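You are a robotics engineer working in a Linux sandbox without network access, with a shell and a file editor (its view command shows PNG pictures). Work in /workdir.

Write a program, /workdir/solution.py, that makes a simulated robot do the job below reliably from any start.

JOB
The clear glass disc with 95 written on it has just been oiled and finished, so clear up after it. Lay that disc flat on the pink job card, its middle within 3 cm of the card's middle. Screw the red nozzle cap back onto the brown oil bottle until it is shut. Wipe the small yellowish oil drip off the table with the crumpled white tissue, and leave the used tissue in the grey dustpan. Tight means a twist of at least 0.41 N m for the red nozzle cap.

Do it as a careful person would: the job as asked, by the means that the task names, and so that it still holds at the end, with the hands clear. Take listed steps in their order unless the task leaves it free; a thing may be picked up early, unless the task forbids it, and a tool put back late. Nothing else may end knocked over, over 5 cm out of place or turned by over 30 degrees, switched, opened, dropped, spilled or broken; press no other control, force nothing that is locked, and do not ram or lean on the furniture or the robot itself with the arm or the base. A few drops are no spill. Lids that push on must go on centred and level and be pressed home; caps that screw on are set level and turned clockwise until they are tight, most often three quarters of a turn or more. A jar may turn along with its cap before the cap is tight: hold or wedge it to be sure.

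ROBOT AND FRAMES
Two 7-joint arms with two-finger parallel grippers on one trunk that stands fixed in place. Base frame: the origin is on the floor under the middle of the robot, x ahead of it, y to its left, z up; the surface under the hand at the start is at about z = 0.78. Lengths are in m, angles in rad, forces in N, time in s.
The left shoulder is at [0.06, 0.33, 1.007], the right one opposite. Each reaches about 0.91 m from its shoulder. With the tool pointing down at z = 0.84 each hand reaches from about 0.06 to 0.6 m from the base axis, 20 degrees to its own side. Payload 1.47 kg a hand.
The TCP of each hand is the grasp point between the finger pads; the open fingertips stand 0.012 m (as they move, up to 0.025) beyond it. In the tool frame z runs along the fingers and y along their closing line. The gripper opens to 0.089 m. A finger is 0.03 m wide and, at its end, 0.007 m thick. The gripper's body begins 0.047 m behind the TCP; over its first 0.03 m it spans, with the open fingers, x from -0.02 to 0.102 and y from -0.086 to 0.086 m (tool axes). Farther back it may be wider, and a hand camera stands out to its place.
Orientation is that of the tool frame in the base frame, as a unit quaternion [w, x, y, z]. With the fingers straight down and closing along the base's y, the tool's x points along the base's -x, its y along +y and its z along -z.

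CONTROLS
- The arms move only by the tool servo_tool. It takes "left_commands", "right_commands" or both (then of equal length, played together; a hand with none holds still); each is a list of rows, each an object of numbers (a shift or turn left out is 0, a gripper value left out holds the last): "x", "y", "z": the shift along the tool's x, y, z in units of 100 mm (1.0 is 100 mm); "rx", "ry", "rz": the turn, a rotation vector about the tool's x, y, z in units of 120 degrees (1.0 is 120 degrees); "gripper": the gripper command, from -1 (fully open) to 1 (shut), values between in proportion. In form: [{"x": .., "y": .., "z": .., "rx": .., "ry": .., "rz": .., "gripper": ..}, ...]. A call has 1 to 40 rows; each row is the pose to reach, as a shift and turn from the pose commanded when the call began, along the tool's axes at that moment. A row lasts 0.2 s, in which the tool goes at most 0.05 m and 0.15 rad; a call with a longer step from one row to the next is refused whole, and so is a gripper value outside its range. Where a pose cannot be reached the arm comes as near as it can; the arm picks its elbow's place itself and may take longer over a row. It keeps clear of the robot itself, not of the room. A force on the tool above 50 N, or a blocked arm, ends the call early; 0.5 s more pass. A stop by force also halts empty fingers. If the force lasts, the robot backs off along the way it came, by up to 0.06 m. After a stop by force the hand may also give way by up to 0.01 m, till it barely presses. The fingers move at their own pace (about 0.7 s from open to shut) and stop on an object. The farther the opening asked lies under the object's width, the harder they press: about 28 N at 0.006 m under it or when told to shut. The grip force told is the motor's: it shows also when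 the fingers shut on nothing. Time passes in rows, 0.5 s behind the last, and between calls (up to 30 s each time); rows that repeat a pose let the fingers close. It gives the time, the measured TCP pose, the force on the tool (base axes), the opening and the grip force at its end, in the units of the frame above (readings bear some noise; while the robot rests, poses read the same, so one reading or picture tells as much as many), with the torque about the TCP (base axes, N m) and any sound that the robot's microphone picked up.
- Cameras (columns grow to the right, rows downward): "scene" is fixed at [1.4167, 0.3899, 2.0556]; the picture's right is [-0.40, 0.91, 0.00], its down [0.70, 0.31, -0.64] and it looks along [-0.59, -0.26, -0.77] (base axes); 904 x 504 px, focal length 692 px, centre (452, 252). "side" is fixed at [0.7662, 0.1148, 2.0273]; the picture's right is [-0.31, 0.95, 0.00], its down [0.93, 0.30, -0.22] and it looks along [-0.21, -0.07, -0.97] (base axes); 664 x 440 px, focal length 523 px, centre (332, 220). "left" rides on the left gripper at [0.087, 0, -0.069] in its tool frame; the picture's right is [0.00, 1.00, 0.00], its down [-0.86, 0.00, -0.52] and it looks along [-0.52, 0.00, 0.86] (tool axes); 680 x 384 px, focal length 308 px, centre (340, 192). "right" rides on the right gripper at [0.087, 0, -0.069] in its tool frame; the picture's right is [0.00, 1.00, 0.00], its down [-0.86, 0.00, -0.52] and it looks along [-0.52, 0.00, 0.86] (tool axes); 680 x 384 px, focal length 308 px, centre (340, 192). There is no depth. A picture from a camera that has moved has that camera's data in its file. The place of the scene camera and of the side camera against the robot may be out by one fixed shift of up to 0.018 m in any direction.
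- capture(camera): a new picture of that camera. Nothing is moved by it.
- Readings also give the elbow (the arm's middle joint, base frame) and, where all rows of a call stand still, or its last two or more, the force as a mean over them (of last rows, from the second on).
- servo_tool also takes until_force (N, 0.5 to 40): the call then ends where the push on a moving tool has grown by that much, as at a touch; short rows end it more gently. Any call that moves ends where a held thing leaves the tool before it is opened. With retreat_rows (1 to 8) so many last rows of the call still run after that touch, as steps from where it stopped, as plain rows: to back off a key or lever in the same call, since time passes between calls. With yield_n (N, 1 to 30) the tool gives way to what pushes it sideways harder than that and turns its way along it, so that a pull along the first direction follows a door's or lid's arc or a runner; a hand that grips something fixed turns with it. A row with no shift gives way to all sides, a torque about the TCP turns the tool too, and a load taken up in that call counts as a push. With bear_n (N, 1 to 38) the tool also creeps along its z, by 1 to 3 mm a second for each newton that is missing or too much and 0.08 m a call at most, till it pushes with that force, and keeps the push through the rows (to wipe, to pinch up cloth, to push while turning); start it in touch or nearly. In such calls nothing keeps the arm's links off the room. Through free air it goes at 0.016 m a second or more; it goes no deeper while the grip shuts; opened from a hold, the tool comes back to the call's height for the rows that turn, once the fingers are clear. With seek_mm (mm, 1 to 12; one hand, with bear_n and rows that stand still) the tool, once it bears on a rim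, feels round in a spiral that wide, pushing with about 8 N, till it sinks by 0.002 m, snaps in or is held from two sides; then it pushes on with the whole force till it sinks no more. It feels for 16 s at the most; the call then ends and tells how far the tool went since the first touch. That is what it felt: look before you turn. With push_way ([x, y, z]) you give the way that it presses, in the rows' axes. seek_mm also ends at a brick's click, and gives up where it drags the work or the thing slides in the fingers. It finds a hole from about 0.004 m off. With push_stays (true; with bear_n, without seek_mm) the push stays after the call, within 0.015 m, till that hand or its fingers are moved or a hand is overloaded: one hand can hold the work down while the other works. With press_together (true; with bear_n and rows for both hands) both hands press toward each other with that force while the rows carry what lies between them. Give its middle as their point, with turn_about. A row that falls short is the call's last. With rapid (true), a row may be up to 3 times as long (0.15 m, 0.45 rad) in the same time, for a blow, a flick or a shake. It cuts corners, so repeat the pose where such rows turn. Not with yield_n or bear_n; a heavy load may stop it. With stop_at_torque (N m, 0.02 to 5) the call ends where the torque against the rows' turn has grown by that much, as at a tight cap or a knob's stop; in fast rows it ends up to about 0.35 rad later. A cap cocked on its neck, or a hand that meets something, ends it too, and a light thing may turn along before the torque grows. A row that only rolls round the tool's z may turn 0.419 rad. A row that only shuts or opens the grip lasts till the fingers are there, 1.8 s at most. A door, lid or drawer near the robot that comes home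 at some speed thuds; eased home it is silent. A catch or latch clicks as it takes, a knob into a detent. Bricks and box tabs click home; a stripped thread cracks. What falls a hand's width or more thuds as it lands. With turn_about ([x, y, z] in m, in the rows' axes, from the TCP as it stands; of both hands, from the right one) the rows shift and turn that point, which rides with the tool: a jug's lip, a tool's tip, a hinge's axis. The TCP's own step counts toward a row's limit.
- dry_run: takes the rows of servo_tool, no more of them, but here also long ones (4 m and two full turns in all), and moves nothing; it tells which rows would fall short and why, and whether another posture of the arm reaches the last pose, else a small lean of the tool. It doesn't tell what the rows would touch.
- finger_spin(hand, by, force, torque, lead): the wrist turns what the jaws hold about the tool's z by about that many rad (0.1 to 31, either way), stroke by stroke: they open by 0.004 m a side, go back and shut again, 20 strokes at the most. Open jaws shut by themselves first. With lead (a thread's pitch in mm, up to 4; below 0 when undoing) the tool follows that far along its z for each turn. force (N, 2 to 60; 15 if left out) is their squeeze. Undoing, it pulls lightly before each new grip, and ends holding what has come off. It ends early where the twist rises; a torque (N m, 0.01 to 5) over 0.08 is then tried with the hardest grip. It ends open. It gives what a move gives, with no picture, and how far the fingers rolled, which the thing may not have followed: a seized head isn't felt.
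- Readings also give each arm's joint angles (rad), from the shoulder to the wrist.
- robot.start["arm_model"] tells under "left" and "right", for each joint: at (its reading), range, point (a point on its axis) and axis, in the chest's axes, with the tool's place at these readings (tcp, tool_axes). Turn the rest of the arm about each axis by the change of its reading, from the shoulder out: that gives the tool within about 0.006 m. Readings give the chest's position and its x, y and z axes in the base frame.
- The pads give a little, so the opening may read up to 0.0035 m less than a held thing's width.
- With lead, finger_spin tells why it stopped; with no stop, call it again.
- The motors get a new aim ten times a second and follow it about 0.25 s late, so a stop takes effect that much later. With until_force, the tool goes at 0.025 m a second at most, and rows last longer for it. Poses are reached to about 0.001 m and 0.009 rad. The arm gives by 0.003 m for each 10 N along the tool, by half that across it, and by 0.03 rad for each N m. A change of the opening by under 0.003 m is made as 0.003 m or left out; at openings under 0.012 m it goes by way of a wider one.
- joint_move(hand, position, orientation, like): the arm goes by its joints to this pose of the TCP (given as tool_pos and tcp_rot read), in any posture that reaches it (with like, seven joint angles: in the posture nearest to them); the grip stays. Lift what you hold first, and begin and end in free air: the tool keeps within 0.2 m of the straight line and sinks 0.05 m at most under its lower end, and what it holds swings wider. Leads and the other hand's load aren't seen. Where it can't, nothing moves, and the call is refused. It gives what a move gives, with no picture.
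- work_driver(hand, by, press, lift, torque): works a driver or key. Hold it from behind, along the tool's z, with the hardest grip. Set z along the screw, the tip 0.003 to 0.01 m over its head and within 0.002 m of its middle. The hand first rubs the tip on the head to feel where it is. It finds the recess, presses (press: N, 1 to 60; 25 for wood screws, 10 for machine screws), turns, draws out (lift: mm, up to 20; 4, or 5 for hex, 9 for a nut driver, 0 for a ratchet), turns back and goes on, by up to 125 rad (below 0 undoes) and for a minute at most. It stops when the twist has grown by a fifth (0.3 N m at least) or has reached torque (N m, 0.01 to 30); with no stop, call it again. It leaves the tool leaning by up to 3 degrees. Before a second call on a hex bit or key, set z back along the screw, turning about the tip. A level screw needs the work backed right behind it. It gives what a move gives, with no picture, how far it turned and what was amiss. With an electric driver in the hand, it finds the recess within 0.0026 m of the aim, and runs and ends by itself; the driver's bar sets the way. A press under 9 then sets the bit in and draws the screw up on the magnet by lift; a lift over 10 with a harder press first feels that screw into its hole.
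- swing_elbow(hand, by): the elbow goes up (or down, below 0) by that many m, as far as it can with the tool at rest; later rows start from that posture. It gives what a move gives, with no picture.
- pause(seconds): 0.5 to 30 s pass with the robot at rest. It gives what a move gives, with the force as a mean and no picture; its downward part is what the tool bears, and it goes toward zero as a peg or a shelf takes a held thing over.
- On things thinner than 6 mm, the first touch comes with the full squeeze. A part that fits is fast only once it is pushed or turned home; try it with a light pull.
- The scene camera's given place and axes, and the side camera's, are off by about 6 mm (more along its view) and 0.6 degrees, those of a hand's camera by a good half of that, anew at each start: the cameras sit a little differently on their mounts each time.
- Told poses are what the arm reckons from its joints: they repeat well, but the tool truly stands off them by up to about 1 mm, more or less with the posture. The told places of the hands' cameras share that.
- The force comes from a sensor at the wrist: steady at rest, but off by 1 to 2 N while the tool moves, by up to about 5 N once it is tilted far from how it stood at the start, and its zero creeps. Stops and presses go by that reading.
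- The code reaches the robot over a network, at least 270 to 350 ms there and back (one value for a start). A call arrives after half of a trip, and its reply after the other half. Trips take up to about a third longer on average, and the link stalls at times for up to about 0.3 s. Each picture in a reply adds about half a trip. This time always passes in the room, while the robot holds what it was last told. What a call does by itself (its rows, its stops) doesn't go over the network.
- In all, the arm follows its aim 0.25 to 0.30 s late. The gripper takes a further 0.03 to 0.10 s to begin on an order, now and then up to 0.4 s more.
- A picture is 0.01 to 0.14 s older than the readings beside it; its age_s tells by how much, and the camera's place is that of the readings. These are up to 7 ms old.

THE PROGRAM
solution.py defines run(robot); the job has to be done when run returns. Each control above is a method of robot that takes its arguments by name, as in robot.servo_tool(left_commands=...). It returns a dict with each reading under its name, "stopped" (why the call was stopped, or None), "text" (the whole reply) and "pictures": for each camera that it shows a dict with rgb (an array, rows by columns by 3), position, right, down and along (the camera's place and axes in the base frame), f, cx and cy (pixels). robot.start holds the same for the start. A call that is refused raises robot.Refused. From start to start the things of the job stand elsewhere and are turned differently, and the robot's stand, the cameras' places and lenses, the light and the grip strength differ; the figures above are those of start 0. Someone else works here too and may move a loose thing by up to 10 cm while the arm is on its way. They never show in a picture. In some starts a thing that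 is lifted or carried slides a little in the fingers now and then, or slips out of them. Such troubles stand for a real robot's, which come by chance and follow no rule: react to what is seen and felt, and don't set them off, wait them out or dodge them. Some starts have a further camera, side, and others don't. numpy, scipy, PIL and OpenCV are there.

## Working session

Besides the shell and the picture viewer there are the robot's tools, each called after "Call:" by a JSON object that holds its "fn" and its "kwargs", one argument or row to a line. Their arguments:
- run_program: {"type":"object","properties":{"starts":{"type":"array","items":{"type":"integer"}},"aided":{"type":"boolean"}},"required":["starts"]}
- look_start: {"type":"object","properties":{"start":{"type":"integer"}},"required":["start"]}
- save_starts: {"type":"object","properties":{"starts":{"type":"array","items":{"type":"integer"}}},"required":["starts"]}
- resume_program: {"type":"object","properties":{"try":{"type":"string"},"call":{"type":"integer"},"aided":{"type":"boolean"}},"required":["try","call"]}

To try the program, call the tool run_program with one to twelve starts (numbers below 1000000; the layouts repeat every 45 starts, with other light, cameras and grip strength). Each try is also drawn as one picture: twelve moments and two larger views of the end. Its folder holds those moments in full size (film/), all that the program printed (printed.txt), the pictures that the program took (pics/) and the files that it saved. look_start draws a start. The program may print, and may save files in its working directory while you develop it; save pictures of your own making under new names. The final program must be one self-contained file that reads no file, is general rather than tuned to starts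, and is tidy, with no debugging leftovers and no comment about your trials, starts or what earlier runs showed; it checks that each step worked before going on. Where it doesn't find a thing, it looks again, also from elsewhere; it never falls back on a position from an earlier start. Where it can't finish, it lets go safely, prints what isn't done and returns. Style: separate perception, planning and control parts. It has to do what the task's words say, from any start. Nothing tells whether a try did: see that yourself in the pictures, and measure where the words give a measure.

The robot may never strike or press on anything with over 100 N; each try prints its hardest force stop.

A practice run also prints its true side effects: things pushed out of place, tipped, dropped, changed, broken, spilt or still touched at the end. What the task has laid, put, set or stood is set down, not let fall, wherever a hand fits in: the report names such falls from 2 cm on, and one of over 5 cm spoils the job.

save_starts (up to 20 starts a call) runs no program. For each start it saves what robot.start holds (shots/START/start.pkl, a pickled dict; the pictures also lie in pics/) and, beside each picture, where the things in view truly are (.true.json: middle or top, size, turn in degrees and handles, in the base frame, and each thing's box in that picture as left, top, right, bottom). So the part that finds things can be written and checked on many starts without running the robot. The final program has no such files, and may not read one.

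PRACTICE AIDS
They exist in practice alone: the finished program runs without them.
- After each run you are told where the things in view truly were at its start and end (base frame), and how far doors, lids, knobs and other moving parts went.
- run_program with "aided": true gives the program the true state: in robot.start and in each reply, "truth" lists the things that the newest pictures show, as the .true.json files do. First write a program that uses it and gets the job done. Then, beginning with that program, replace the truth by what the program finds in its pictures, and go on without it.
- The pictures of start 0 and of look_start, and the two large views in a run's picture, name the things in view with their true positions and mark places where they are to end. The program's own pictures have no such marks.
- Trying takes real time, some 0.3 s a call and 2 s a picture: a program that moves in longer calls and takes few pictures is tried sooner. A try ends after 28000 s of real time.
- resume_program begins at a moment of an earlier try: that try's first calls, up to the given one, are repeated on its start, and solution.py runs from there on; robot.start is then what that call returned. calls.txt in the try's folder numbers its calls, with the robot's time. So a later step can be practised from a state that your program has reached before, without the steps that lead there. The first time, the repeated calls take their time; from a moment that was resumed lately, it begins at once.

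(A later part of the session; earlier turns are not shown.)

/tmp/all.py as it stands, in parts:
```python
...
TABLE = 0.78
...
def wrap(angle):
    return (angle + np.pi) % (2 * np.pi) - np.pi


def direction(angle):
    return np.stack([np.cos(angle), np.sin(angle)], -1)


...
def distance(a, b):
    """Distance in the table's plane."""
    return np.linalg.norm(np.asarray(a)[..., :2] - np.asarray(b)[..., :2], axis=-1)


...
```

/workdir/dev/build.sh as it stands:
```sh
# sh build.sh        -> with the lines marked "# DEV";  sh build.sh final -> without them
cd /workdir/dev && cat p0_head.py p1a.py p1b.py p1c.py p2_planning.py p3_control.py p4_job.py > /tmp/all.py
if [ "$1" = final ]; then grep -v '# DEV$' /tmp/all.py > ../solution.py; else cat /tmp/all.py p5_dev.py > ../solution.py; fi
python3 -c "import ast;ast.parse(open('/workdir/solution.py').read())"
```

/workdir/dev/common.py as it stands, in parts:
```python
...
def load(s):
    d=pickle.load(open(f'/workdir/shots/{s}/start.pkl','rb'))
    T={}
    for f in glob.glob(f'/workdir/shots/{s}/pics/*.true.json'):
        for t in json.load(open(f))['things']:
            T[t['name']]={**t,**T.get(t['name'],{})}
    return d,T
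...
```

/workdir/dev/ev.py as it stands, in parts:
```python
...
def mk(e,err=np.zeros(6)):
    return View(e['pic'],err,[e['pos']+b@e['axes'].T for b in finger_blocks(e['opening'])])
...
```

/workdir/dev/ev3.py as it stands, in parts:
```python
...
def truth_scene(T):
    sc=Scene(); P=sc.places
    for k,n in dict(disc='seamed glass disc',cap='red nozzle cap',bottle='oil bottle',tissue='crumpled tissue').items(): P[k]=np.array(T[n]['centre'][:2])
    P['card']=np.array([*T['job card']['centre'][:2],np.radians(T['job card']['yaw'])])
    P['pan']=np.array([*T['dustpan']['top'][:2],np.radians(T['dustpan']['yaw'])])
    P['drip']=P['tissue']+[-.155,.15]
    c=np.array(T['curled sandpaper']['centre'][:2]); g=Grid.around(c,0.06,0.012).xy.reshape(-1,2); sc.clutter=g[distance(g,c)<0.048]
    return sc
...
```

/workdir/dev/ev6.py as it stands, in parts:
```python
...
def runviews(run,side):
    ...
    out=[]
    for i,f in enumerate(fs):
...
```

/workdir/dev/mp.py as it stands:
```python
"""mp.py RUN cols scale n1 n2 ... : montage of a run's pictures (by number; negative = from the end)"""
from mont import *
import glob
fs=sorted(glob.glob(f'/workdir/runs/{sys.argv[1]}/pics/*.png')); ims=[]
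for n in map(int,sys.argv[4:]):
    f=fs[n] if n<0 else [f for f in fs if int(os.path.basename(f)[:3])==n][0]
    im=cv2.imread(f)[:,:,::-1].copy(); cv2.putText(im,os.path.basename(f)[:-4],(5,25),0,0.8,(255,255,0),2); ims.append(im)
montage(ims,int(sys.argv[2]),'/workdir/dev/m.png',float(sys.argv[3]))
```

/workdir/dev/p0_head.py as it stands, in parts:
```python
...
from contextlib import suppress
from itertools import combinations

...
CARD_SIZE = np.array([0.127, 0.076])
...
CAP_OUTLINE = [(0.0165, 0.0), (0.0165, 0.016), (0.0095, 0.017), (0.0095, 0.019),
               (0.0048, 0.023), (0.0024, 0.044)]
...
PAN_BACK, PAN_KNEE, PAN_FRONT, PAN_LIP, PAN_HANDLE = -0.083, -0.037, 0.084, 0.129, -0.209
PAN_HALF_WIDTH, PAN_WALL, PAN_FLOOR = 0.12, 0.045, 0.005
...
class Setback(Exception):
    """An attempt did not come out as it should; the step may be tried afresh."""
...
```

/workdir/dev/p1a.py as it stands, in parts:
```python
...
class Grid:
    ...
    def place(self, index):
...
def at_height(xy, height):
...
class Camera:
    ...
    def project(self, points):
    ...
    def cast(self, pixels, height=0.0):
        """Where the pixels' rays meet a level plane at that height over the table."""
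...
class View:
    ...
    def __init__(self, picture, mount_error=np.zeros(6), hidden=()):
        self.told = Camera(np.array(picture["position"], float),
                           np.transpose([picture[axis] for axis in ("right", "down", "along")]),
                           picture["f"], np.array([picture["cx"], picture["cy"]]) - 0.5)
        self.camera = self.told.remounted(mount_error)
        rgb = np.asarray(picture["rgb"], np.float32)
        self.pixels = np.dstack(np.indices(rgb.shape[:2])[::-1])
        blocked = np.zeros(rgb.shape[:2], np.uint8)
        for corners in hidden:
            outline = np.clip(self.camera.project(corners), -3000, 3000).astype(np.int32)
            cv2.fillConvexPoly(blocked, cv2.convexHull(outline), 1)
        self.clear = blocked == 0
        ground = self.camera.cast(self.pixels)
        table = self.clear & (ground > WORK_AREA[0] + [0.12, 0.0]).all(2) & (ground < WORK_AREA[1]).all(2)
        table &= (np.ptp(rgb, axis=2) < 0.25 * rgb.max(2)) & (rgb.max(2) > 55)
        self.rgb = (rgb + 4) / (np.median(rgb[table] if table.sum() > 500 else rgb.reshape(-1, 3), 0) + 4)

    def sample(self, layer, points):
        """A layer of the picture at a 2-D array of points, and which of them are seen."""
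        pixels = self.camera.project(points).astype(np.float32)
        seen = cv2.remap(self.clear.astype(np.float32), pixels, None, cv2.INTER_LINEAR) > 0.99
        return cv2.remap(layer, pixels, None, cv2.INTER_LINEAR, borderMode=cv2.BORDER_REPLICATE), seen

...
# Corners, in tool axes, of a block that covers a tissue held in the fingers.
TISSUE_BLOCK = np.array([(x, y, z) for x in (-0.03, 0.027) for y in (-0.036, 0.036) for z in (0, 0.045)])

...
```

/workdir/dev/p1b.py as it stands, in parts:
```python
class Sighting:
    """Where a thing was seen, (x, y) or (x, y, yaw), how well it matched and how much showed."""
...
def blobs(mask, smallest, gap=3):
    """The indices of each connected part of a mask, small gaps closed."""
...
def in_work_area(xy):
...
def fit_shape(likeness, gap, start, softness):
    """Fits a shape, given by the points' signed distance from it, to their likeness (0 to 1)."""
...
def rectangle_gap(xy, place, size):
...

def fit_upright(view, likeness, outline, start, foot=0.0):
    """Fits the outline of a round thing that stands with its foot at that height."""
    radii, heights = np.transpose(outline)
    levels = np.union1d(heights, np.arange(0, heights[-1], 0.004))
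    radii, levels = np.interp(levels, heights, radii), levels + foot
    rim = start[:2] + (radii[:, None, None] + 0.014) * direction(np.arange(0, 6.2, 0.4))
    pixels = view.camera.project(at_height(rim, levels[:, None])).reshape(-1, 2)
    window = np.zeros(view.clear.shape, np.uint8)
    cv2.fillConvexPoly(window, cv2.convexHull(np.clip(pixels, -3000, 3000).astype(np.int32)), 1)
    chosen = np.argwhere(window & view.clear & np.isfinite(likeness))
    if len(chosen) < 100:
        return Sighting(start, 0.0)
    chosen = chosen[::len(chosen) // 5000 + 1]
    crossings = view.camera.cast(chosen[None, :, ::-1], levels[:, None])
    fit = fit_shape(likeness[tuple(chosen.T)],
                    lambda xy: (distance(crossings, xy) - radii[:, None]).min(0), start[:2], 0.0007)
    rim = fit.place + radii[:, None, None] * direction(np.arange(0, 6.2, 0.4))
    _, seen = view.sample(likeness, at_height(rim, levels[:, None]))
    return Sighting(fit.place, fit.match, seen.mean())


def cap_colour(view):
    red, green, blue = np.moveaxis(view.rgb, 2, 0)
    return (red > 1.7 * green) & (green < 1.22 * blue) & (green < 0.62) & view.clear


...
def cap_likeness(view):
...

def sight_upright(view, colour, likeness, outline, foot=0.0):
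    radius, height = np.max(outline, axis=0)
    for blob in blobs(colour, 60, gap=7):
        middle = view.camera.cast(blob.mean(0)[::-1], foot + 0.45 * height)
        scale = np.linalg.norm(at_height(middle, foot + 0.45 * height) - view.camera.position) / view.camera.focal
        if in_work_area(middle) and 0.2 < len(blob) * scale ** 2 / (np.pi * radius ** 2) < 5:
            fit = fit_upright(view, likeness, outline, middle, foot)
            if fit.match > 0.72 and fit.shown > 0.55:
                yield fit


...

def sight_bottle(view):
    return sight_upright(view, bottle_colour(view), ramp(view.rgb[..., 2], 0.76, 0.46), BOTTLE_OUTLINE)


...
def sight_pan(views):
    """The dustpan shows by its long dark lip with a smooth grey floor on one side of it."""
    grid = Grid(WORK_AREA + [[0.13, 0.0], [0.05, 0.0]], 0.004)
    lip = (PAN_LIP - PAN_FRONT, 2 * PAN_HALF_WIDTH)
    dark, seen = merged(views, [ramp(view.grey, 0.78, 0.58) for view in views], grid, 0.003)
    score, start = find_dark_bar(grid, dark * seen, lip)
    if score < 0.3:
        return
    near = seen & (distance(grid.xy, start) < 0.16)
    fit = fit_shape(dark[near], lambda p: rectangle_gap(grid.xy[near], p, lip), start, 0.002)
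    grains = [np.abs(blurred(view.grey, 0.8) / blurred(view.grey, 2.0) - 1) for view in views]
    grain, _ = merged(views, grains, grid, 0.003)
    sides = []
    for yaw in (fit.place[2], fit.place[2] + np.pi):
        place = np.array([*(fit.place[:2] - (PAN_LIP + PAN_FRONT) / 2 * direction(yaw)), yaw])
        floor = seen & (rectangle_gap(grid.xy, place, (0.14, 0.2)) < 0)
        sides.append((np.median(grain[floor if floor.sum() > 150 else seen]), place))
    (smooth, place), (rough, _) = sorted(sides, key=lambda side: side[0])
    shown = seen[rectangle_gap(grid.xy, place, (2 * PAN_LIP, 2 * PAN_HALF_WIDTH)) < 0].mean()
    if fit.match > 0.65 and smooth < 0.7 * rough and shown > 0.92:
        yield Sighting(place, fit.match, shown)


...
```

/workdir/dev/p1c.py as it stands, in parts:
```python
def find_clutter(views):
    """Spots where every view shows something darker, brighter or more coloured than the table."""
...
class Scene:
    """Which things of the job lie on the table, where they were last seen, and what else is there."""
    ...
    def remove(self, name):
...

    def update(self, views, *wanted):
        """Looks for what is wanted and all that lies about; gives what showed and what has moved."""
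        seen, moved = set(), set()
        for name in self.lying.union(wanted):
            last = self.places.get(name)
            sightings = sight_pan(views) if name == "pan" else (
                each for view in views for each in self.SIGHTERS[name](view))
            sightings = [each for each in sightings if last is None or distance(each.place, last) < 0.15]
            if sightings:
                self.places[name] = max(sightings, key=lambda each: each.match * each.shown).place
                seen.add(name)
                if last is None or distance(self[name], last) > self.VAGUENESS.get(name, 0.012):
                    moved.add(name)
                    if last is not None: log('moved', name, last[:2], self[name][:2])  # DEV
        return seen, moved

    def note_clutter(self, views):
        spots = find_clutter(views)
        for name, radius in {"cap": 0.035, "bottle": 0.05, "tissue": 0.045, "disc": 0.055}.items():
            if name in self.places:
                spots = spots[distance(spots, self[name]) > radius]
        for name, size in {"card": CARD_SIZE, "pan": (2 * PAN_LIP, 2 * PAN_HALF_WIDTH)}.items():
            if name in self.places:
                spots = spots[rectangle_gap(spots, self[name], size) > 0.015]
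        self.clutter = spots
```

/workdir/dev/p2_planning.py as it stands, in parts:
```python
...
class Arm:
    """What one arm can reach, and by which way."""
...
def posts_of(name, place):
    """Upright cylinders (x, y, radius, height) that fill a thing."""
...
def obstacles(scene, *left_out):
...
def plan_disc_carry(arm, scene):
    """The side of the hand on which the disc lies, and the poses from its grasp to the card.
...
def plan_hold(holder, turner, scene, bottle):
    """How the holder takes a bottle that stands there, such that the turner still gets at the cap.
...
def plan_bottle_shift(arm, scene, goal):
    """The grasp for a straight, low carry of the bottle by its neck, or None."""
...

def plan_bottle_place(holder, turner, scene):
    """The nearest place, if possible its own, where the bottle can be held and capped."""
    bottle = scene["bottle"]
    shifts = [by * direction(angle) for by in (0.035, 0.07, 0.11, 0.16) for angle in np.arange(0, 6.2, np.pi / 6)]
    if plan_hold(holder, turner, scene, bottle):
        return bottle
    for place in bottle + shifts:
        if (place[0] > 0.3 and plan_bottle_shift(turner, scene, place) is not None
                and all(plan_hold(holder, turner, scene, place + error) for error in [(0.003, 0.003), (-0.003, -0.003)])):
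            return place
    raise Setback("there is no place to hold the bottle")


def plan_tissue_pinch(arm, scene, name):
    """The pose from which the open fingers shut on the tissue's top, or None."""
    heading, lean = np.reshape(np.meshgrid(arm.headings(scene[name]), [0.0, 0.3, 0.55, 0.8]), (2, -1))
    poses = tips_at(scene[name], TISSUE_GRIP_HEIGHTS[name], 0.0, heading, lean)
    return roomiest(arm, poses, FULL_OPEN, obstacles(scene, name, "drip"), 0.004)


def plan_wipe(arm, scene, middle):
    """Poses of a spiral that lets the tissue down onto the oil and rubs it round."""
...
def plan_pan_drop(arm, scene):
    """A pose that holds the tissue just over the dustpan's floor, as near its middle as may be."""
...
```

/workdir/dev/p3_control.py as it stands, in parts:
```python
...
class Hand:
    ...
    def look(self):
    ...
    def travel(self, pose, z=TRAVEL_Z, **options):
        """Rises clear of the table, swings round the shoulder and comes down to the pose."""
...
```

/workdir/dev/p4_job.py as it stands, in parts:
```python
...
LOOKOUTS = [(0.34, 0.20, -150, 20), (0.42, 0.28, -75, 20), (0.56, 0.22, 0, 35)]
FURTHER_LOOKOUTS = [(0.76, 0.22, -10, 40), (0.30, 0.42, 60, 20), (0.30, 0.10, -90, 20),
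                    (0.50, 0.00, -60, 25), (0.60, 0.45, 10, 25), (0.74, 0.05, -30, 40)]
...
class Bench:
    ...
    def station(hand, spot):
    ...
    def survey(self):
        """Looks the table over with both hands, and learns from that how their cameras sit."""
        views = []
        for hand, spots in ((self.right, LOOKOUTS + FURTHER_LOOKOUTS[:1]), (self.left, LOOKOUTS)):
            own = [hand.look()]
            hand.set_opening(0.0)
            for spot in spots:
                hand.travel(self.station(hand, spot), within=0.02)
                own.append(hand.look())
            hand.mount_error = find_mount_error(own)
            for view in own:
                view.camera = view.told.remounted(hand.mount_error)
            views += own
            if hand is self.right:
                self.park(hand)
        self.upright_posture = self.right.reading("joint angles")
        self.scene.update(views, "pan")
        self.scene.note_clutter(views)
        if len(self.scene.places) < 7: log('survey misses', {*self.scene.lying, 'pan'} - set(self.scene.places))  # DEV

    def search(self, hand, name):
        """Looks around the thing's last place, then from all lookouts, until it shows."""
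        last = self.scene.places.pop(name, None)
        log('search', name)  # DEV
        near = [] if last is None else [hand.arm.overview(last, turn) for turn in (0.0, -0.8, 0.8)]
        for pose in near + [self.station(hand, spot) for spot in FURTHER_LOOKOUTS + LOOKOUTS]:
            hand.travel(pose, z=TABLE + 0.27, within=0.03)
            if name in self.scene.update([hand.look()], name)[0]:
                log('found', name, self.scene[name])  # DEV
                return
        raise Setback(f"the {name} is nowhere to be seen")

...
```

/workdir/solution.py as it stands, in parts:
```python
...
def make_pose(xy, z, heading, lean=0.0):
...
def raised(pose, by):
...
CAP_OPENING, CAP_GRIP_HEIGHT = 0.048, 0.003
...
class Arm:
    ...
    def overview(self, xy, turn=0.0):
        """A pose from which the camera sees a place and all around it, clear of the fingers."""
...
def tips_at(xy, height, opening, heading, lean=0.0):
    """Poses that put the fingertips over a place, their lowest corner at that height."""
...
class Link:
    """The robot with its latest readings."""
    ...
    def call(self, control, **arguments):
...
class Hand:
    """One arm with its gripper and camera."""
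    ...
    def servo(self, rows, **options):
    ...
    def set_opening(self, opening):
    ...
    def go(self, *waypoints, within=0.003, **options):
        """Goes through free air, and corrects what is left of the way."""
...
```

View /workdir/dev/m.png

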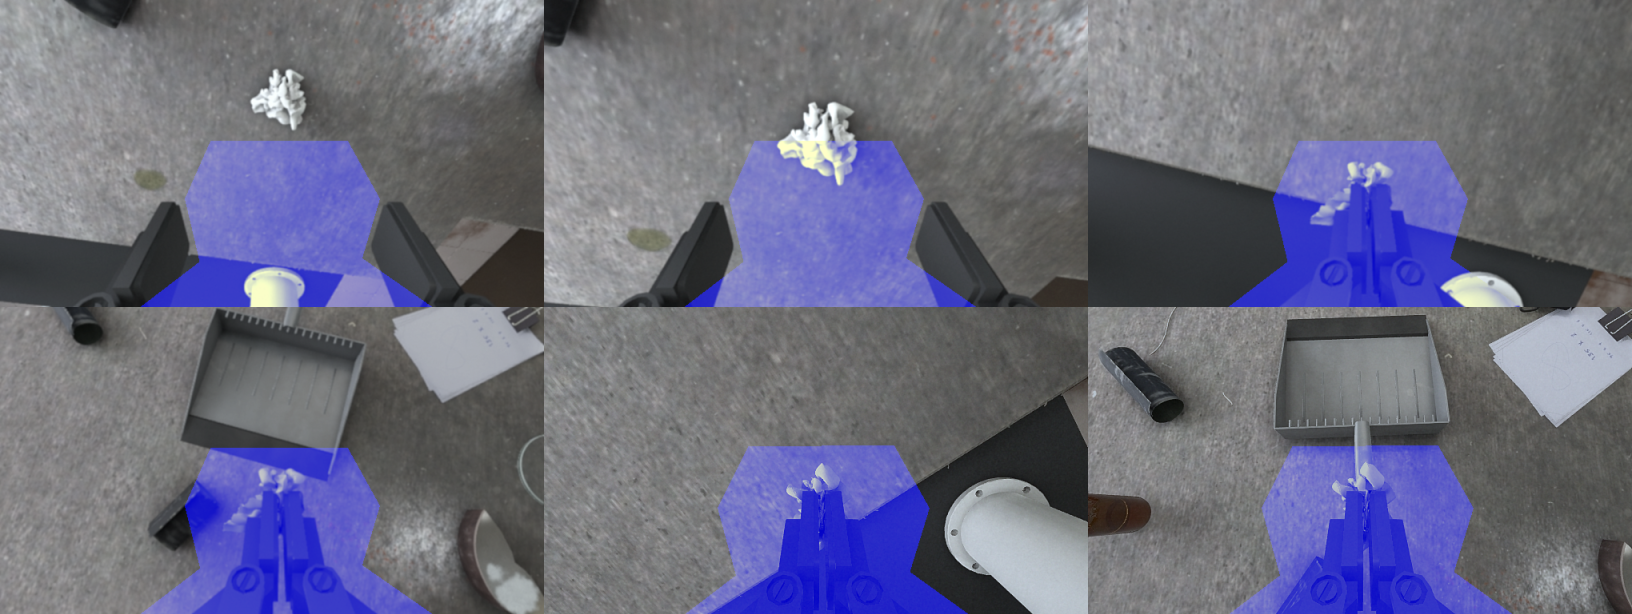

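```bash
cd /workdir/dev; python3 - <<'EOF'
def edit(f,*pairs):
    s=open(f).read()
    for a,b in pairs:
        assert a in s,(f,a)
        s=s.replace(a,b)
    open(f,'w').write(s)
open('ed.py','w').write('''def edit(f,*pairs):
    s=open(f).read()
    for a,b in pairs:
        assert a in s,(f,a)
        s=s.replace(a,b)
    open(f,'w').write(s)
def between(f,a,b,new):
    s=open(f).read(); i=s.index(a); j=s.index(b,i) if b else len(s)
    open(f,'w').write(s[:i]+new+s[j:])
''')
edit('p1b.py',("smooth < 0.7 * rough and shown > 0.92","smooth < 0.6 * rough and shown > 0.7"))
edit('p1a.py',("for x in (-0.03, 0.027) for y in (-0.036, 0.036) for z in (0, 0.045)","for x in (-0.03, 0.022) for y in (-0.034, 0.034) for z in (0, 0.042)"))
edit('p1c.py',('''            sightings = [each for each in sightings if last is None or distance(each.place, last) < 0.15]
''','''            sightings = [each for each in sightings if self.is_credible(name, each)]
'''),('''    def update(self''','''    def is_credible(self, name, sighting):
        """Things are not moved far; and in a part of the dustpan its back can pass for its lip."""
        if name not in self.places:
            return name != "pan" or sighting.shown > 0.92
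        if name == "pan" and abs(wrap(sighting.place[2] - self[name][2])) > np.pi / 2:
            return False
        return distance(sighting.place, self[name]) < 0.15

    def update(self'''))
edit('p4_job.py',('''        for pose in near + [self.station(hand, spot) for spot in FURTHER_LOOKOUTS + LOOKOUTS]:
            hand.travel(pose, z=TABLE + 0.27, within=0.03)
            if name in self.scene.update([hand.look()], name)[0]:
''','''        views = []
        for pose in near + [self.station(hand, spot) for spot in FURTHER_LOOKOUTS + LOOKOUTS]:
            hand.travel(pose, z=TABLE + 0.27, within=0.03)
            views.append(hand.look())
            # The dustpan may be too large for one view.
            seen, _ = self.scene.update(views if name == "pan" else views[-1:], name)
            if name in seen:
'''))
EOF
cat > ev9.py <<'EOF'
from ev6 import *
for f in ['p1c.py','p2_planning.py']: exec(compile(open(f).read(),f,'exec'))
from common import load
def log(*a,**k): pass
def runscene(run):
    views=[]
    for side,n in (('right',5),('left',4)):
        V,err=runviews(run,side)
        views+=[mk(dict(pic=p,pos=pos,axes=R,opening=0.0887 if i==0 else 0),err) for i,(f,p,pos,R) in enumerate(V[:n])]
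    sc=Scene(); sc.update(views,'pan'); sc.note_clutter(views); return sc
if __name__=='__main__':
    sc=runscene('../runs/022_start131'); print(sc.places); print(np.round(sc.clutter[(sc.clutter[:,0]<.75)&(np.abs(sc.clutter[:,1])<.55)],2).tolist())
    pickle.dump((sc.places,sc.clutter),open('sc131.pkl','wb'))
    d,T=load(41); L,R=Arm(d,'left'),Arm(d,'right'); sc.places['disc']=sc['card'][:2]
    for by in (0.035,0.07,0.11,0.16):
        print(by,[('S' if plan_bottle_shift(L,sc,p) is not None else '-')+('H' if plan_hold(R,L,sc,p) else '-') for p in sc['bottle']+by*direction(np.arange(0,6.2,np.pi/6))])
EOF
python3 ev9.py
```

```text
{'bottle': array([0.3939, 0.2834]), 'card': array([0.3691, 0.1769, 0.0224]), 'pan': array([ 0.9633, -0.2059,  4.9654]), 'tissue': array([ 0.4766, -0.3464]), 'cap': array([0.4915, 0.24  ]), 'drip': array([ 0.327, -0.2  ]), 'disc': array([ 0.3509, -0.0163])}
[[0.4, 0.34], [0.42, 0.34], [0.42, 0.35], [0.43, 0.33], [0.43, 0.34], [0.54, -0.2], [0.54, -0.19], [0.54, -0.18], [0.54, -0.16], [0.54, -0.15], [0.55, -0.2], [0.55, -0.19], [0.55, -0.18], [0.55, -0.16], [0.55, -0.15], [0.56, -0.21], [0.56, -0.2], [0.56, -0.19], [0.56, -0.18], [0.56, -0.16], [0.56, -0.15], [0.57, -0.22], [0.57, -0.21], [0.57, -0.2], [0.57, -0.19], [0.57, -0.18], [0.57, -0.16], [0.58, -0.22], [0.58, -0.21], [0.58, -0.2], [0.58, -0.19], [0.58, -0.18], [0.6, -0.22], [0.6, -0.21], [0.6, -0.2], [0.6, -0.19], [0.6, -0.18], [0.61, -0.21], [0.61, -0.2], [0.61, -0.19], [0.7, 0.54], [0.72, 0.54], [0.74, 0.53]]
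0.035 ['S-', '--', '--', '-H', '-H', 'S-', 'S-', 'S-', 'S-', '--', 'S-', 'S-']
0.07 ['S-', '--', '-H', '--', '--', 'S-', 'S-', 'S-', '-H', '-H', '--', '--']
0.11 ['--', '--', '--', '--', '--', 'S-', 'S-', '-H', '-H', '-H', '--', '--']
0.16 ['--', '--', '--', '--', '--', 'SH', 'S-', '-H', '-H', '-H', '-H', '--']
```

```bash
cd /workdir/dev; python3 - <<'EOF'
from ed import *
edit('p1a.py',('''        blocked = np.zeros(rgb.shape[:2], np.uint8)
        for corners in hidden:
            outline = np.clip(self.camera.project(corners), -3000, 3000).astype(np.int32)
            cv2.fillConvexPoly(blocked, cv2.convexHull(outline), 1)
        self.clear = blocked == 0
''','''        self.clear = np.ones(rgb.shape[:2], bool)
        for corners in hidden:
            self.clear &= ~self.silhouette(corners)
'''),('''    def sample(self''','''    def silhouette(self, corners):
        """The pixels that a convex body with these corners covers."""
        pixels = np.clip(self.camera.project(corners), -3000, 3000).astype(np.int32).reshape(-1, 2)
        return cv2.fillConvexPoly(np.zeros(self.clear.shape, np.uint8), cv2.convexHull(pixels), 1) > 0

    def sample(self'''))
between('p1b.py','def fit_upright','def cap_colour','''def rings(xy, radii, heights):
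    """Points round an upright axis, one ring for each radius and height."""
    circle = direction(np.linspace(0, 2 * np.pi, 16, endpoint=False))
    return at_height(xy[:2] + np.reshape(radii, (-1, 1, 1)) * circle, np.reshape(heights, (-1, 1)))


def fit_upright(view, likeness, outline, start):
    """Fits the outline of a round thing that stands on the table."""
    radii, heights = np.transpose(outline)
    levels = np.union1d(heights, np.arange(0, heights[-1], 0.004))
    radii = np.interp(levels, heights, radii)
    window = view.silhouette(rings(start, radii + 0.014, levels))
    chosen = np.argwhere(window & view.clear & np.isfinite(likeness))
    if len(chosen) < 100:
        return Sighting(start, 0.0)
    chosen = chosen[::len(chosen) // 5000 + 1]
    crossings = view.camera.cast(chosen[None, :, ::-1], levels[:, None])
    fit = fit_shape(likeness[tuple(chosen.T)],
                    lambda xy: (distance(crossings, xy) - radii[:, None]).min(0), start[:2], 0.0007)
    _, seen = view.sample(likeness, rings(fit.place, radii, levels))
    return Sighting(fit.place, fit.match, seen.mean())


''')
between('p1b.py','def sight_upright','def sight_bottle','''def sight_upright(view, colour, likeness, outline):
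    radius, height = np.max(outline, axis=0)
    for blob in blobs(colour, 60, gap=7):
        middle = view.camera.cast(blob.mean(0)[::-1], 0.45 * height)
        away = np.linalg.norm(at_height(middle, 0.45 * height) - view.camera.position)
        area = len(blob) * (away / view.camera.focal) ** 2
        if in_work_area(middle) and 0.2 < area / (np.pi * radius ** 2) < 5:
            fit = fit_upright(view, likeness, outline, middle)
            if fit.match > 0.72 and fit.shown > 0.55:
                yield fit


def sight_cap(view):
    return sight_upright(view, cap_colour(view), cap_likeness(view), CAP_OUTLINE)


''')
between('p1c.py','    def note_clutter',None,'''    def note_clutter(self, views):
        """Maps what else lies about, the things of the job left out of the views."""
        sizes = {"cap": (0.026, 0.05), "bottle": (0.036, 0.115), "tissue": (0.045, 0.035),
                 "disc": (0.055, 0.005)}
        for view, name in product(views, sizes.keys() & self.places.keys()):
            radius, height = sizes[name]
            view.clear &= ~view.silhouette(rings(self[name], [radius, radius], [0.0, height]))
        spots = find_clutter(views)
        for name, size in {"card": CARD_SIZE, "pan": (2 * PAN_LIP, 2 * PAN_HALF_WIDTH)}.items():
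            if name in self.places:
                spots = spots[rectangle_gap(spots, self[name], size) > 0.015]
        self.clutter = spots
''')
edit('p0_head.py',('import combinations','import combinations, product'))
between('p2_planning.py','def plan_bottle_place','def plan_tissue_pinch','''def plan_bottle_place(holder, turner, scene):
    """The nearest place, if possible its own, where the bottle can be held and capped."""
    bottle = scene["bottle"]
    if plan_hold(holder, turner, scene, bottle):
        return bottle
    errors = [(0.0, 0.0), (0.003, 0.003), (-0.003, -0.003)]
    for by, angle in product((0.035, 0.07, 0.1, 0.13, 0.17, 0.22, 0.28), np.arange(16) * np.pi / 8):
        place = bottle + by * direction(angle)
        if (place[0] > 0.28 and plan_bottle_shift(turner, scene, place) is not None
                and all(plan_hold(holder, turner, scene, place + error) for error in errors)):
            return place
    raise Setback("there is no place to hold the bottle")


''')
EOF
python3 ev9.py | cut -c1-400; cat > ev10.py <<'EOF'
exec(open('ev3.py').read().split("if __name__")[0])
rng=np.random.default_rng(int(sys.argv[1])); n=0
for s in range(45):
  for rep in range(3):
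    d,T=load(s); sc=truth_scene(T); L,R=Arm(d,'left'),Arm(d,'right')
    name=['bottle','cap',rng.choice(['disc','card','tissue','pan'])][rep]
    for _ in range(100):
        p=sc[name].copy(); p[:2]+=rng.uniform(.05,.1)*direction(rng.uniform(0,7))
        mine=posts_of(name,p); oth=obstacles(sc,name)
        if p[0]>.24 and (distance(mine[:,None],oth[None])-mine[:,None,2]-oth[None,:,2]).min()>0.02: break
    sc.places[name]=p; t=time.time(); out=''
    try:
        side,way=plan_disc_carry(L,sc); out+=' HIGH' if way[:,2].max()>.9 else ''
        sc.places['disc']=sc['card'][:2]
        b=plan_bottle_place(R,L,sc); n+=distance(b,sc['bottle'])>0
        if distance(b,sc['bottle'])>.11: out+=' shift %.2f'%distance(b,sc['bottle'])
        sc.remove('cap')
        p=plan_tissue_pinch(R,sc,'tissue'); sc.remove('tissue'); out+=' no pinch' if p is None else ''
        plan_wipe(R,sc,sc['drip']); plan_pan_drop(R,sc)
    except Setback as e: out+=' !! '+str(e)
    if out: print(s,name,sc.places.get(name),out,'%.1fs'%(time.time()-t))
print(n)
EOF
python3 ev10.py 1
```

```text
{'card': array([0.3691, 0.1769, 0.0224]), 'bottle': array([0.3939, 0.2834]), 'pan': array([ 0.9633, -0.2059,  4.9654]), 'tissue': array([ 0.4766, -0.3464]), 'cap': array([0.4915, 0.24  ]), 'disc': array([ 0.3509, -0.0163]), 'drip': array([ 0.327, -0.2  ])}
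[[0.54, -0.2], [0.54, -0.19], [0.54, -0.18], [0.54, -0.16], [0.54, -0.15], [0.55, -0.2], [0.55, -0.19], [0.55, -0.18], [0.55, -0.16], [0.55, -0.15], [0.56, -0.21], [0.56, -0.2], [0.56, -0.19], [0.56, -0.18], [0.56, -0.16], [0.56, -0.15], [0.57, -0.22], [0.57, -0.21], [0.57, -0.2], [0.57, -0.19], [0.57, -0.18], [0.57, -0.16], [0.58, -0.22], [0.58, -0.21], [0.58, -0.2], [0.58, -0.19], [0.58, -0.18],
0.035 ['S-', 'SH', 'SH', 'SH', 'SH', 'S-', 'S-', 'S-', 'S-', '--', 'S-', 'S-']
0.07 ['S-', 'SH', 'SH', 'SH', 'S-', 'S-', 'S-', 'S-', '-H', '-H', '--', '--']
0.11 ['--', 'SH', 'SH', 'SH', 'S-', 'S-', 'S-', '-H', '-H', '-H', '--', '--']
0.16 ['--', 'SH', 'SH', 'SH', 'SH', 'SH', 'S-', '-H', '-H', '-H', '-H', '--']
40
```

```bash
cd /workdir/dev; sh build.sh; cat >> ../solution.py <<'EOF'


def run(robot):
    np.set_printoptions(precision=3, suppress=True, linewidth=200)
    link = Link(robot); hand = Hand(link, "left")
    def cap():
        hand.look()
        for x in link.readings["truth"]:
            if x["name"] == "red nozzle cap": return x
    xy = np.array([0.49, 0.27]); rng = np.random.default_rng(int(link.readings["left_tool_pos"][0] * 1e4))
    hand.set_opening(CAP_OPENING)
    hand.travel(hand.arm.overview(xy)); c = cap(); print(c)
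    for k in range(5):
        p = tips_at(np.array(c["centre"]), 0.003, CAP_OPENING, 0.0)
        hand.travel(p); hand.set_opening(0.0)
        hand.go(raised(p, 0.13))
        a = rng.uniform(2, 4.3)
        rows = [dict(x=0.2 * i * np.cos(a) * 0.5, y=0.2 * i * np.sin(a) * 0.5, rz=0.02 * i, gripper=1 if i < 2 else 0.0) for i in range(1, 8)]
        hand.servo(rows)
        hand.travel(hand.arm.overview(hand.pose[:2])); c = cap()
        print(k, p[:2], {k: c[k] for k in ("centre", "tilt", "yaw")} if c else None)
        if not c or c["tilt"] > 20:
            link.call("pause", seconds=5); c = cap(); print(c)
            if c:
                hand.travel(make_pose(c["centre"][:2], TABLE + 0.2, 0.0)); cap()
                hand.travel(make_pose(c["centre"][:2], TABLE + 0.09, 0.0)); cap()
            break
EOF
```

```text
(no output)
```

Call:
{"fn": "run_program", "kwargs": {
  "starts": [3,5,6,9],
  "aided": true
}}

```text
start 3: the program ran to its end; ended at 67 s after 34 calls; force stops 0; side effects: oil bottle/cap was dropped, not set down; picture: runs/023_start3/film.png
truly, at the start (base frame, m): seamed glass disc middle [0.385, 0.275, 0.782], turned -21.0 degrees; job card middle [0.409, 0.462, 0.781], turned -54.0 degrees; oil bottle middle [0.464, 0.119, 0.834], turned 72.0 degrees; crumpled tissue middle [0.484, -0.3, 0.796], its own corners [[0.455, -0.275, 0.78], [0.461, -0.329, 0.792], [0.506, -0.32, 0.78], [0.51, -0.29, 0.79]], 26% lying open; dustpan top [0.864, -0.098, 0.786], turned 15.0 degrees; red nozzle cap middle [0.49, 0.29, 0.802], turned -90.0 degrees; curled sandpaper middle [0.571, -0.132, 0.801], its own corners [[0.608, -0.157, 0.83], [0.533, -0.11, 0.83], [0.542, -0.094, 0.81], [0.618, -0.14, 0.809]], 36% lying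 open; paint marker middle [0.71, 0.61, 0.789], turned -15.0 degrees
truly, at the end (base frame, m): seamed glass disc middle [0.385, 0.275, 0.782], turned -21.0 degrees; job card middle [0.409, 0.462, 0.781], turned -54.0 degrees; oil bottle middle [0.464, 0.119, 0.834], turned 72.0 degrees; crumpled tissue middle [0.484, -0.3, 0.796], its own corners [[0.455, -0.275, 0.78], [0.461, -0.329, 0.792], [0.506, -0.32, 0.78], [0.51, -0.29, 0.79]], 26% lying open; dustpan top [0.864, -0.098, 0.786], turned 15.0 degrees; red nozzle cap middle [0.503, 0.272, 0.792], turned -82.0 degrees; curled sandpaper middle [0.571, -0.132, 0.801], its own corners [[0.608, -0.157, 0.83], [0.533, -0.11, 0.83], [0.542, -0.094, 0.81], [0.618, -0.14, 0.809]], 36% lying open; curled sandpaper middle [0.859, 0.156, 0.804], its own corners [[0.901, 0.202, 0.83], [0.819, 0.107, 0.83], [0.806, 0.119, 0.809], [0.888, 0.213, 0.809]], 32% lying open
{'name': 'red nozzle cap', 'centre': [0.49, 0.29, 0.802], 'size': [0.033, 0.033, 0.044], 'yaw': -90.0, 'tilt': 0, 'foot_top_z': [0.78, 0.824]}
0 [0.49 0.29] {'centre': [0.473, 0.284, 0.802], 'tilt': 0, 'yaw': -94.0}
1 [0.473 0.284] {'centre': [0.463, 0.273, 0.802], 'tilt': 0, 'yaw': -100.0}
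2 [0.463 0.273] {'centre': [0.457, 0.258, 0.802], 'tilt': 0, 'yaw': -106.0}
3 [0.457 0.258] {'centre': [0.503, 0.272, 0.792], 'tilt': 117, 'yaw': -82.0}
{'name': 'red nozzle cap', 'centre': [0.503, 0.272, 0.792], 'size': [0.033, 0.033, 0.044], 'yaw': -82.0, 'tilt': 117, 'foot_top_z': [0.763, 0.821]}

start 5: the program ran to its end; ended at 69 s after 34 calls; force stops 0; side effects: oil bottle/cap was dropped, not set down; picture: runs/023_start5/film.png
truly, at the start (base frame, m): seamed glass disc middle [0.328, 0.063, 0.782], turned 159.0 degrees; job card middle [0.356, 0.454, 0.781], turned -15.0 degrees; oil bottle middle [0.593, 0.063, 0.834], turned -82.0 degrees; crumpled tissue middle [0.484, -0.35, 0.796], its own corners [[0.455, -0.325, 0.78], [0.461, -0.379, 0.792], [0.506, -0.37, 0.78], [0.51, -0.34, 0.79]], 26% lying open; dustpan top [0.885, -0.205, 0.785], turned -57.0 degrees; red nozzle cap middle [0.49, 0.24, 0.802], turned -90.0 degrees; curled sandpaper middle [0.571, -0.182, 0.801], its own corners [[0.608, -0.207, 0.83], [0.533, -0.16, 0.83], [0.542, -0.144, 0.81], [0.617, -0.19, 0.809]], 36% lying open
truly, at the end (base frame, m): seamed glass disc middle [0.328, 0.063, 0.782], turned 159.0 degrees; job card middle [0.356, 0.454, 0.781], turned -15.0 degrees; oil bottle middle [0.593, 0.063, 0.834], turned -82.0 degrees; crumpled tissue middle [0.484, -0.35, 0.796], its own corners [[0.455, -0.325, 0.78], [0.461, -0.379, 0.792], [0.506, -0.37, 0.78], [0.51, -0.34, 0.79]], 26% lying open; dustpan top [0.885, -0.205, 0.785], turned -57.0 degrees; red nozzle cap middle [0.444, 0.192, 0.802], turned -111.0 degrees; curled sandpaper middle [0.571, -0.182, 0.801], its own corners [[0.608, -0.207, 0.83], [0.533, -0.16, 0.83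], [0.542, -0.144, 0.81], [0.617, -0.19, 0.809]], 36% lying open
{'name': 'red nozzle cap', 'centre': [0.49, 0.24, 0.802], 'size': [0.033, 0.033, 0.044], 'yaw': -90.0, 'tilt': 0, 'foot_top_z': [0.78, 0.824]}
0 [0.49 0.24] {'centre': [0.479, 0.216, 0.802], 'tilt': 0, 'yaw': -94.0}
1 [0.479 0.216] {'centre': [0.475, 0.204, 0.802], 'tilt': 0, 'yaw': -99.0}
2 [0.475 0.204] {'centre': [0.467, 0.194, 0.802], 'tilt': 0, 'yaw': -105.0}
3 [0.467 0.194] {'centre': [0.453, 0.182, 0.802], 'tilt': 0, 'yaw': -108.0}
4 [0.453 0.182] {'centre': [0.444, 0.192, 0.802], 'tilt': 0, 'yaw': -111.0}

start 6: the program ran to its end; ended at 65 s after 34 calls; force stops 0; side effects: oil bottle/cap was dropped, not set down; picture: runs/023_start6/film.png
truly, at the start (base frame, m): seamed glass disc middle [0.356, -0.048, 0.782], turned 1.0 degrees; job card middle [0.242, 0.228, 0.781], turned -31.0 degrees; oil bottle middle [0.487, 0.062, 0.834], turned -121.0 degrees; crumpled tissue middle [0.484, -0.35, 0.796], its own corners [[0.455, -0.325, 0.78], [0.461, -0.379, 0.792], [0.506, -0.37, 0.78], [0.51, -0.34, 0.79]], 26% lying open; dustpan top [0.885, -0.152, 0.786], turned 162.0 degrees; red nozzle cap middle [0.49, 0.24, 0.802], turned -90.0 degrees; curled sandpaper middle [0.571, -0.182, 0.801], its own corners [[0.608, -0.207, 0.83], [0.533, -0.16, 0.83], [0.542, -0.144, 0.81], [0.617, -0.19, 0.809]], 36% lying open
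truly, at the end (base frame, m): seamed glass disc middle [0.356, -0.048, 0.782], turned 1.0 degrees; job card middle [0.242, 0.228, 0.781], turned -31.0 degrees; oil bottle middle [0.487, 0.062, 0.834], turned -121.0 degrees; crumpled tissue middle [0.484, -0.35, 0.796], its own corners [[0.455, -0.325, 0.78], [0.461, -0.379, 0.792], [0.506, -0.37, 0.78], [0.51, -0.34, 0.79]], 26% lying open; dustpan top [0.885, -0.152, 0.786], turned 162.0 degrees; red nozzle cap middle [0.41, 0.225, 0.802], turned -85.0 degrees; curled sandpaper middle [0.571, -0.182, 0.801], its own corners [[0.608, -0.207, 0.83], [0.533, -0.16, 0.83], [0.542, -0.144, 0.81], [0.617, -0.19, 0.809]], 36% lying open
{'name': 'red nozzle cap', 'centre': [0.49, 0.24, 0.802], 'size': [0.033, 0.033, 0.044], 'yaw': -90.0, 'tilt': 0, 'foot_top_z': [0.78, 0.824]}
0 [0.49 0.24] {'centre': [0.473, 0.244, 0.802], 'tilt': 0, 'yaw': -95.0}
1 [0.473 0.244] {'centre': [0.452, 0.227, 0.802], 'tilt': 0, 'yaw': -73.0}
2 [0.452 0.227] {'centre': [0.433, 0.217, 0.802], 'tilt': 0, 'yaw': -72.0}
3 [0.433 0.217] {'centre': [0.422, 0.222, 0.802], 'tilt': 0, 'yaw': -77.0}
4 [0.422 0.222] {'centre': [0.41, 0.225, 0.802], 'tilt': 0, 'yaw': -85.0}

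start 9: the program crashed; ended at 24 s after 11 calls; force stops 1, the hardest at 50 N; side effects: oil bottle is still touched; picture: runs/023_start9/film.png
truly, at the start (base frame, m): seamed glass disc middle [0.251, 0.098, 0.782], turned 83.0 degrees; job card middle [0.345, 0.287, 0.781], turned -55.0 degrees; oil bottle middle [0.492, 0.18, 0.834], turned 90.0 degrees; crumpled tissue middle [0.484, -0.3, 0.796], its own corners [[0.455, -0.275, 0.78], [0.461, -0.329, 0.792], [0.506, -0.32, 0.78], [0.51, -0.29, 0.79]], 26% lying open; dustpan top [0.909, -0.117, 0.785], turned 118.0 degrees; red nozzle cap middle [0.49, 0.29, 0.802], turned -90.0 degrees; curled sandpaper middle [0.571, -0.132, 0.801], its own corners [[0.608, -0.157, 0.83], [0.533, -0.11, 0.83], [0.542, -0.094, 0.81], [0.618, -0.14, 0.809]], 36% lying open
truly, at the end (base frame, m): seamed glass disc middle [0.251, 0.098, 0.782], turned 83.0 degrees; job card middle [0.345, 0.287, 0.781], turned -55.0 degrees; oil bottle middle [0.493, 0.179, 0.834], turned 90.0 degrees; crumpled tissue middle [0.484, -0.3, 0.796], its own corners [[0.455, -0.275, 0.78], [0.461, -0.329, 0.792], [0.506, -0.32, 0.78], [0.51, -0.29, 0.79]], 26% lying open; dustpan top [0.909, -0.117, 0.785], turned 118.0 degrees; red nozzle cap middle [0.48, 0.26, 0.802], turned -73.0 degrees; curled sandpaper middle [0.571, -0.132, 0.801], its own corners [[0.608, -0.157, 0.83], [0.533, -0.11, 0.83], [0.542, -0.094, 0.81], [0.618, -0.14, 0.809]], 36% lying open; curled sandpaper middle [0.859, 0.156, 0.804], its own corners [[0.901, 0.202, 0.83], [0.819, 0.107, 0.83], [0.806, 0.119, 0.809], [0.888, 0.214, 0.809]], 32% lying open
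{'name': 'red nozzle cap', 'centre': [0.49, 0.29, 0.802], 'size': [0.033, 0.033, 0.044], 'yaw': -90.0, 'tilt': 0, 'foot_top_z': [0.78, 0.824]}
0 [0.49 0.29] {'centre': [0.48, 0.26, 0.802], 'tilt': 0, 'yaw': -73.0}
Traceback (most recent call last):
  File "solution.py", line 1607, in run
    hand.travel(p); hand.set_opening(0.0)
    ~~~~~~~~~~~^^^
  File "solution.py", line 1070, in travel
    self.go(*self.arm.route(self.pose, pose, z), **options)
    ~~~~~~~^^^^^^^^^^^^^^^^^^^^^^^^^^^^^^^^^^^^^^^^^^^^^^^^
  File "solution.py", line 1066, in go
    raise Setback(f"the {self.side} hand did not get there: {stopped or 'it fell short'}")
<run_path>.Setback: the left hand did not get there: stopped in row 10 (left hand): the force on the tool passed its limit at 50 N (the readings are from after the stop); the commanded pose is now the measured one
```

```bash
cd /workdir/dev; wc -l p*.py | tail -1; python3 mp.py 023_start3 3 0.9 -3 -2 -1; tail -5 ../runs/023_start3/calls.txt
```

```text
 1592 total
30 61.3 s capture
31 63.9 s servo_tool
32 64.2 s capture
33 66.2 s servo_tool
34 66.5 s capture
```

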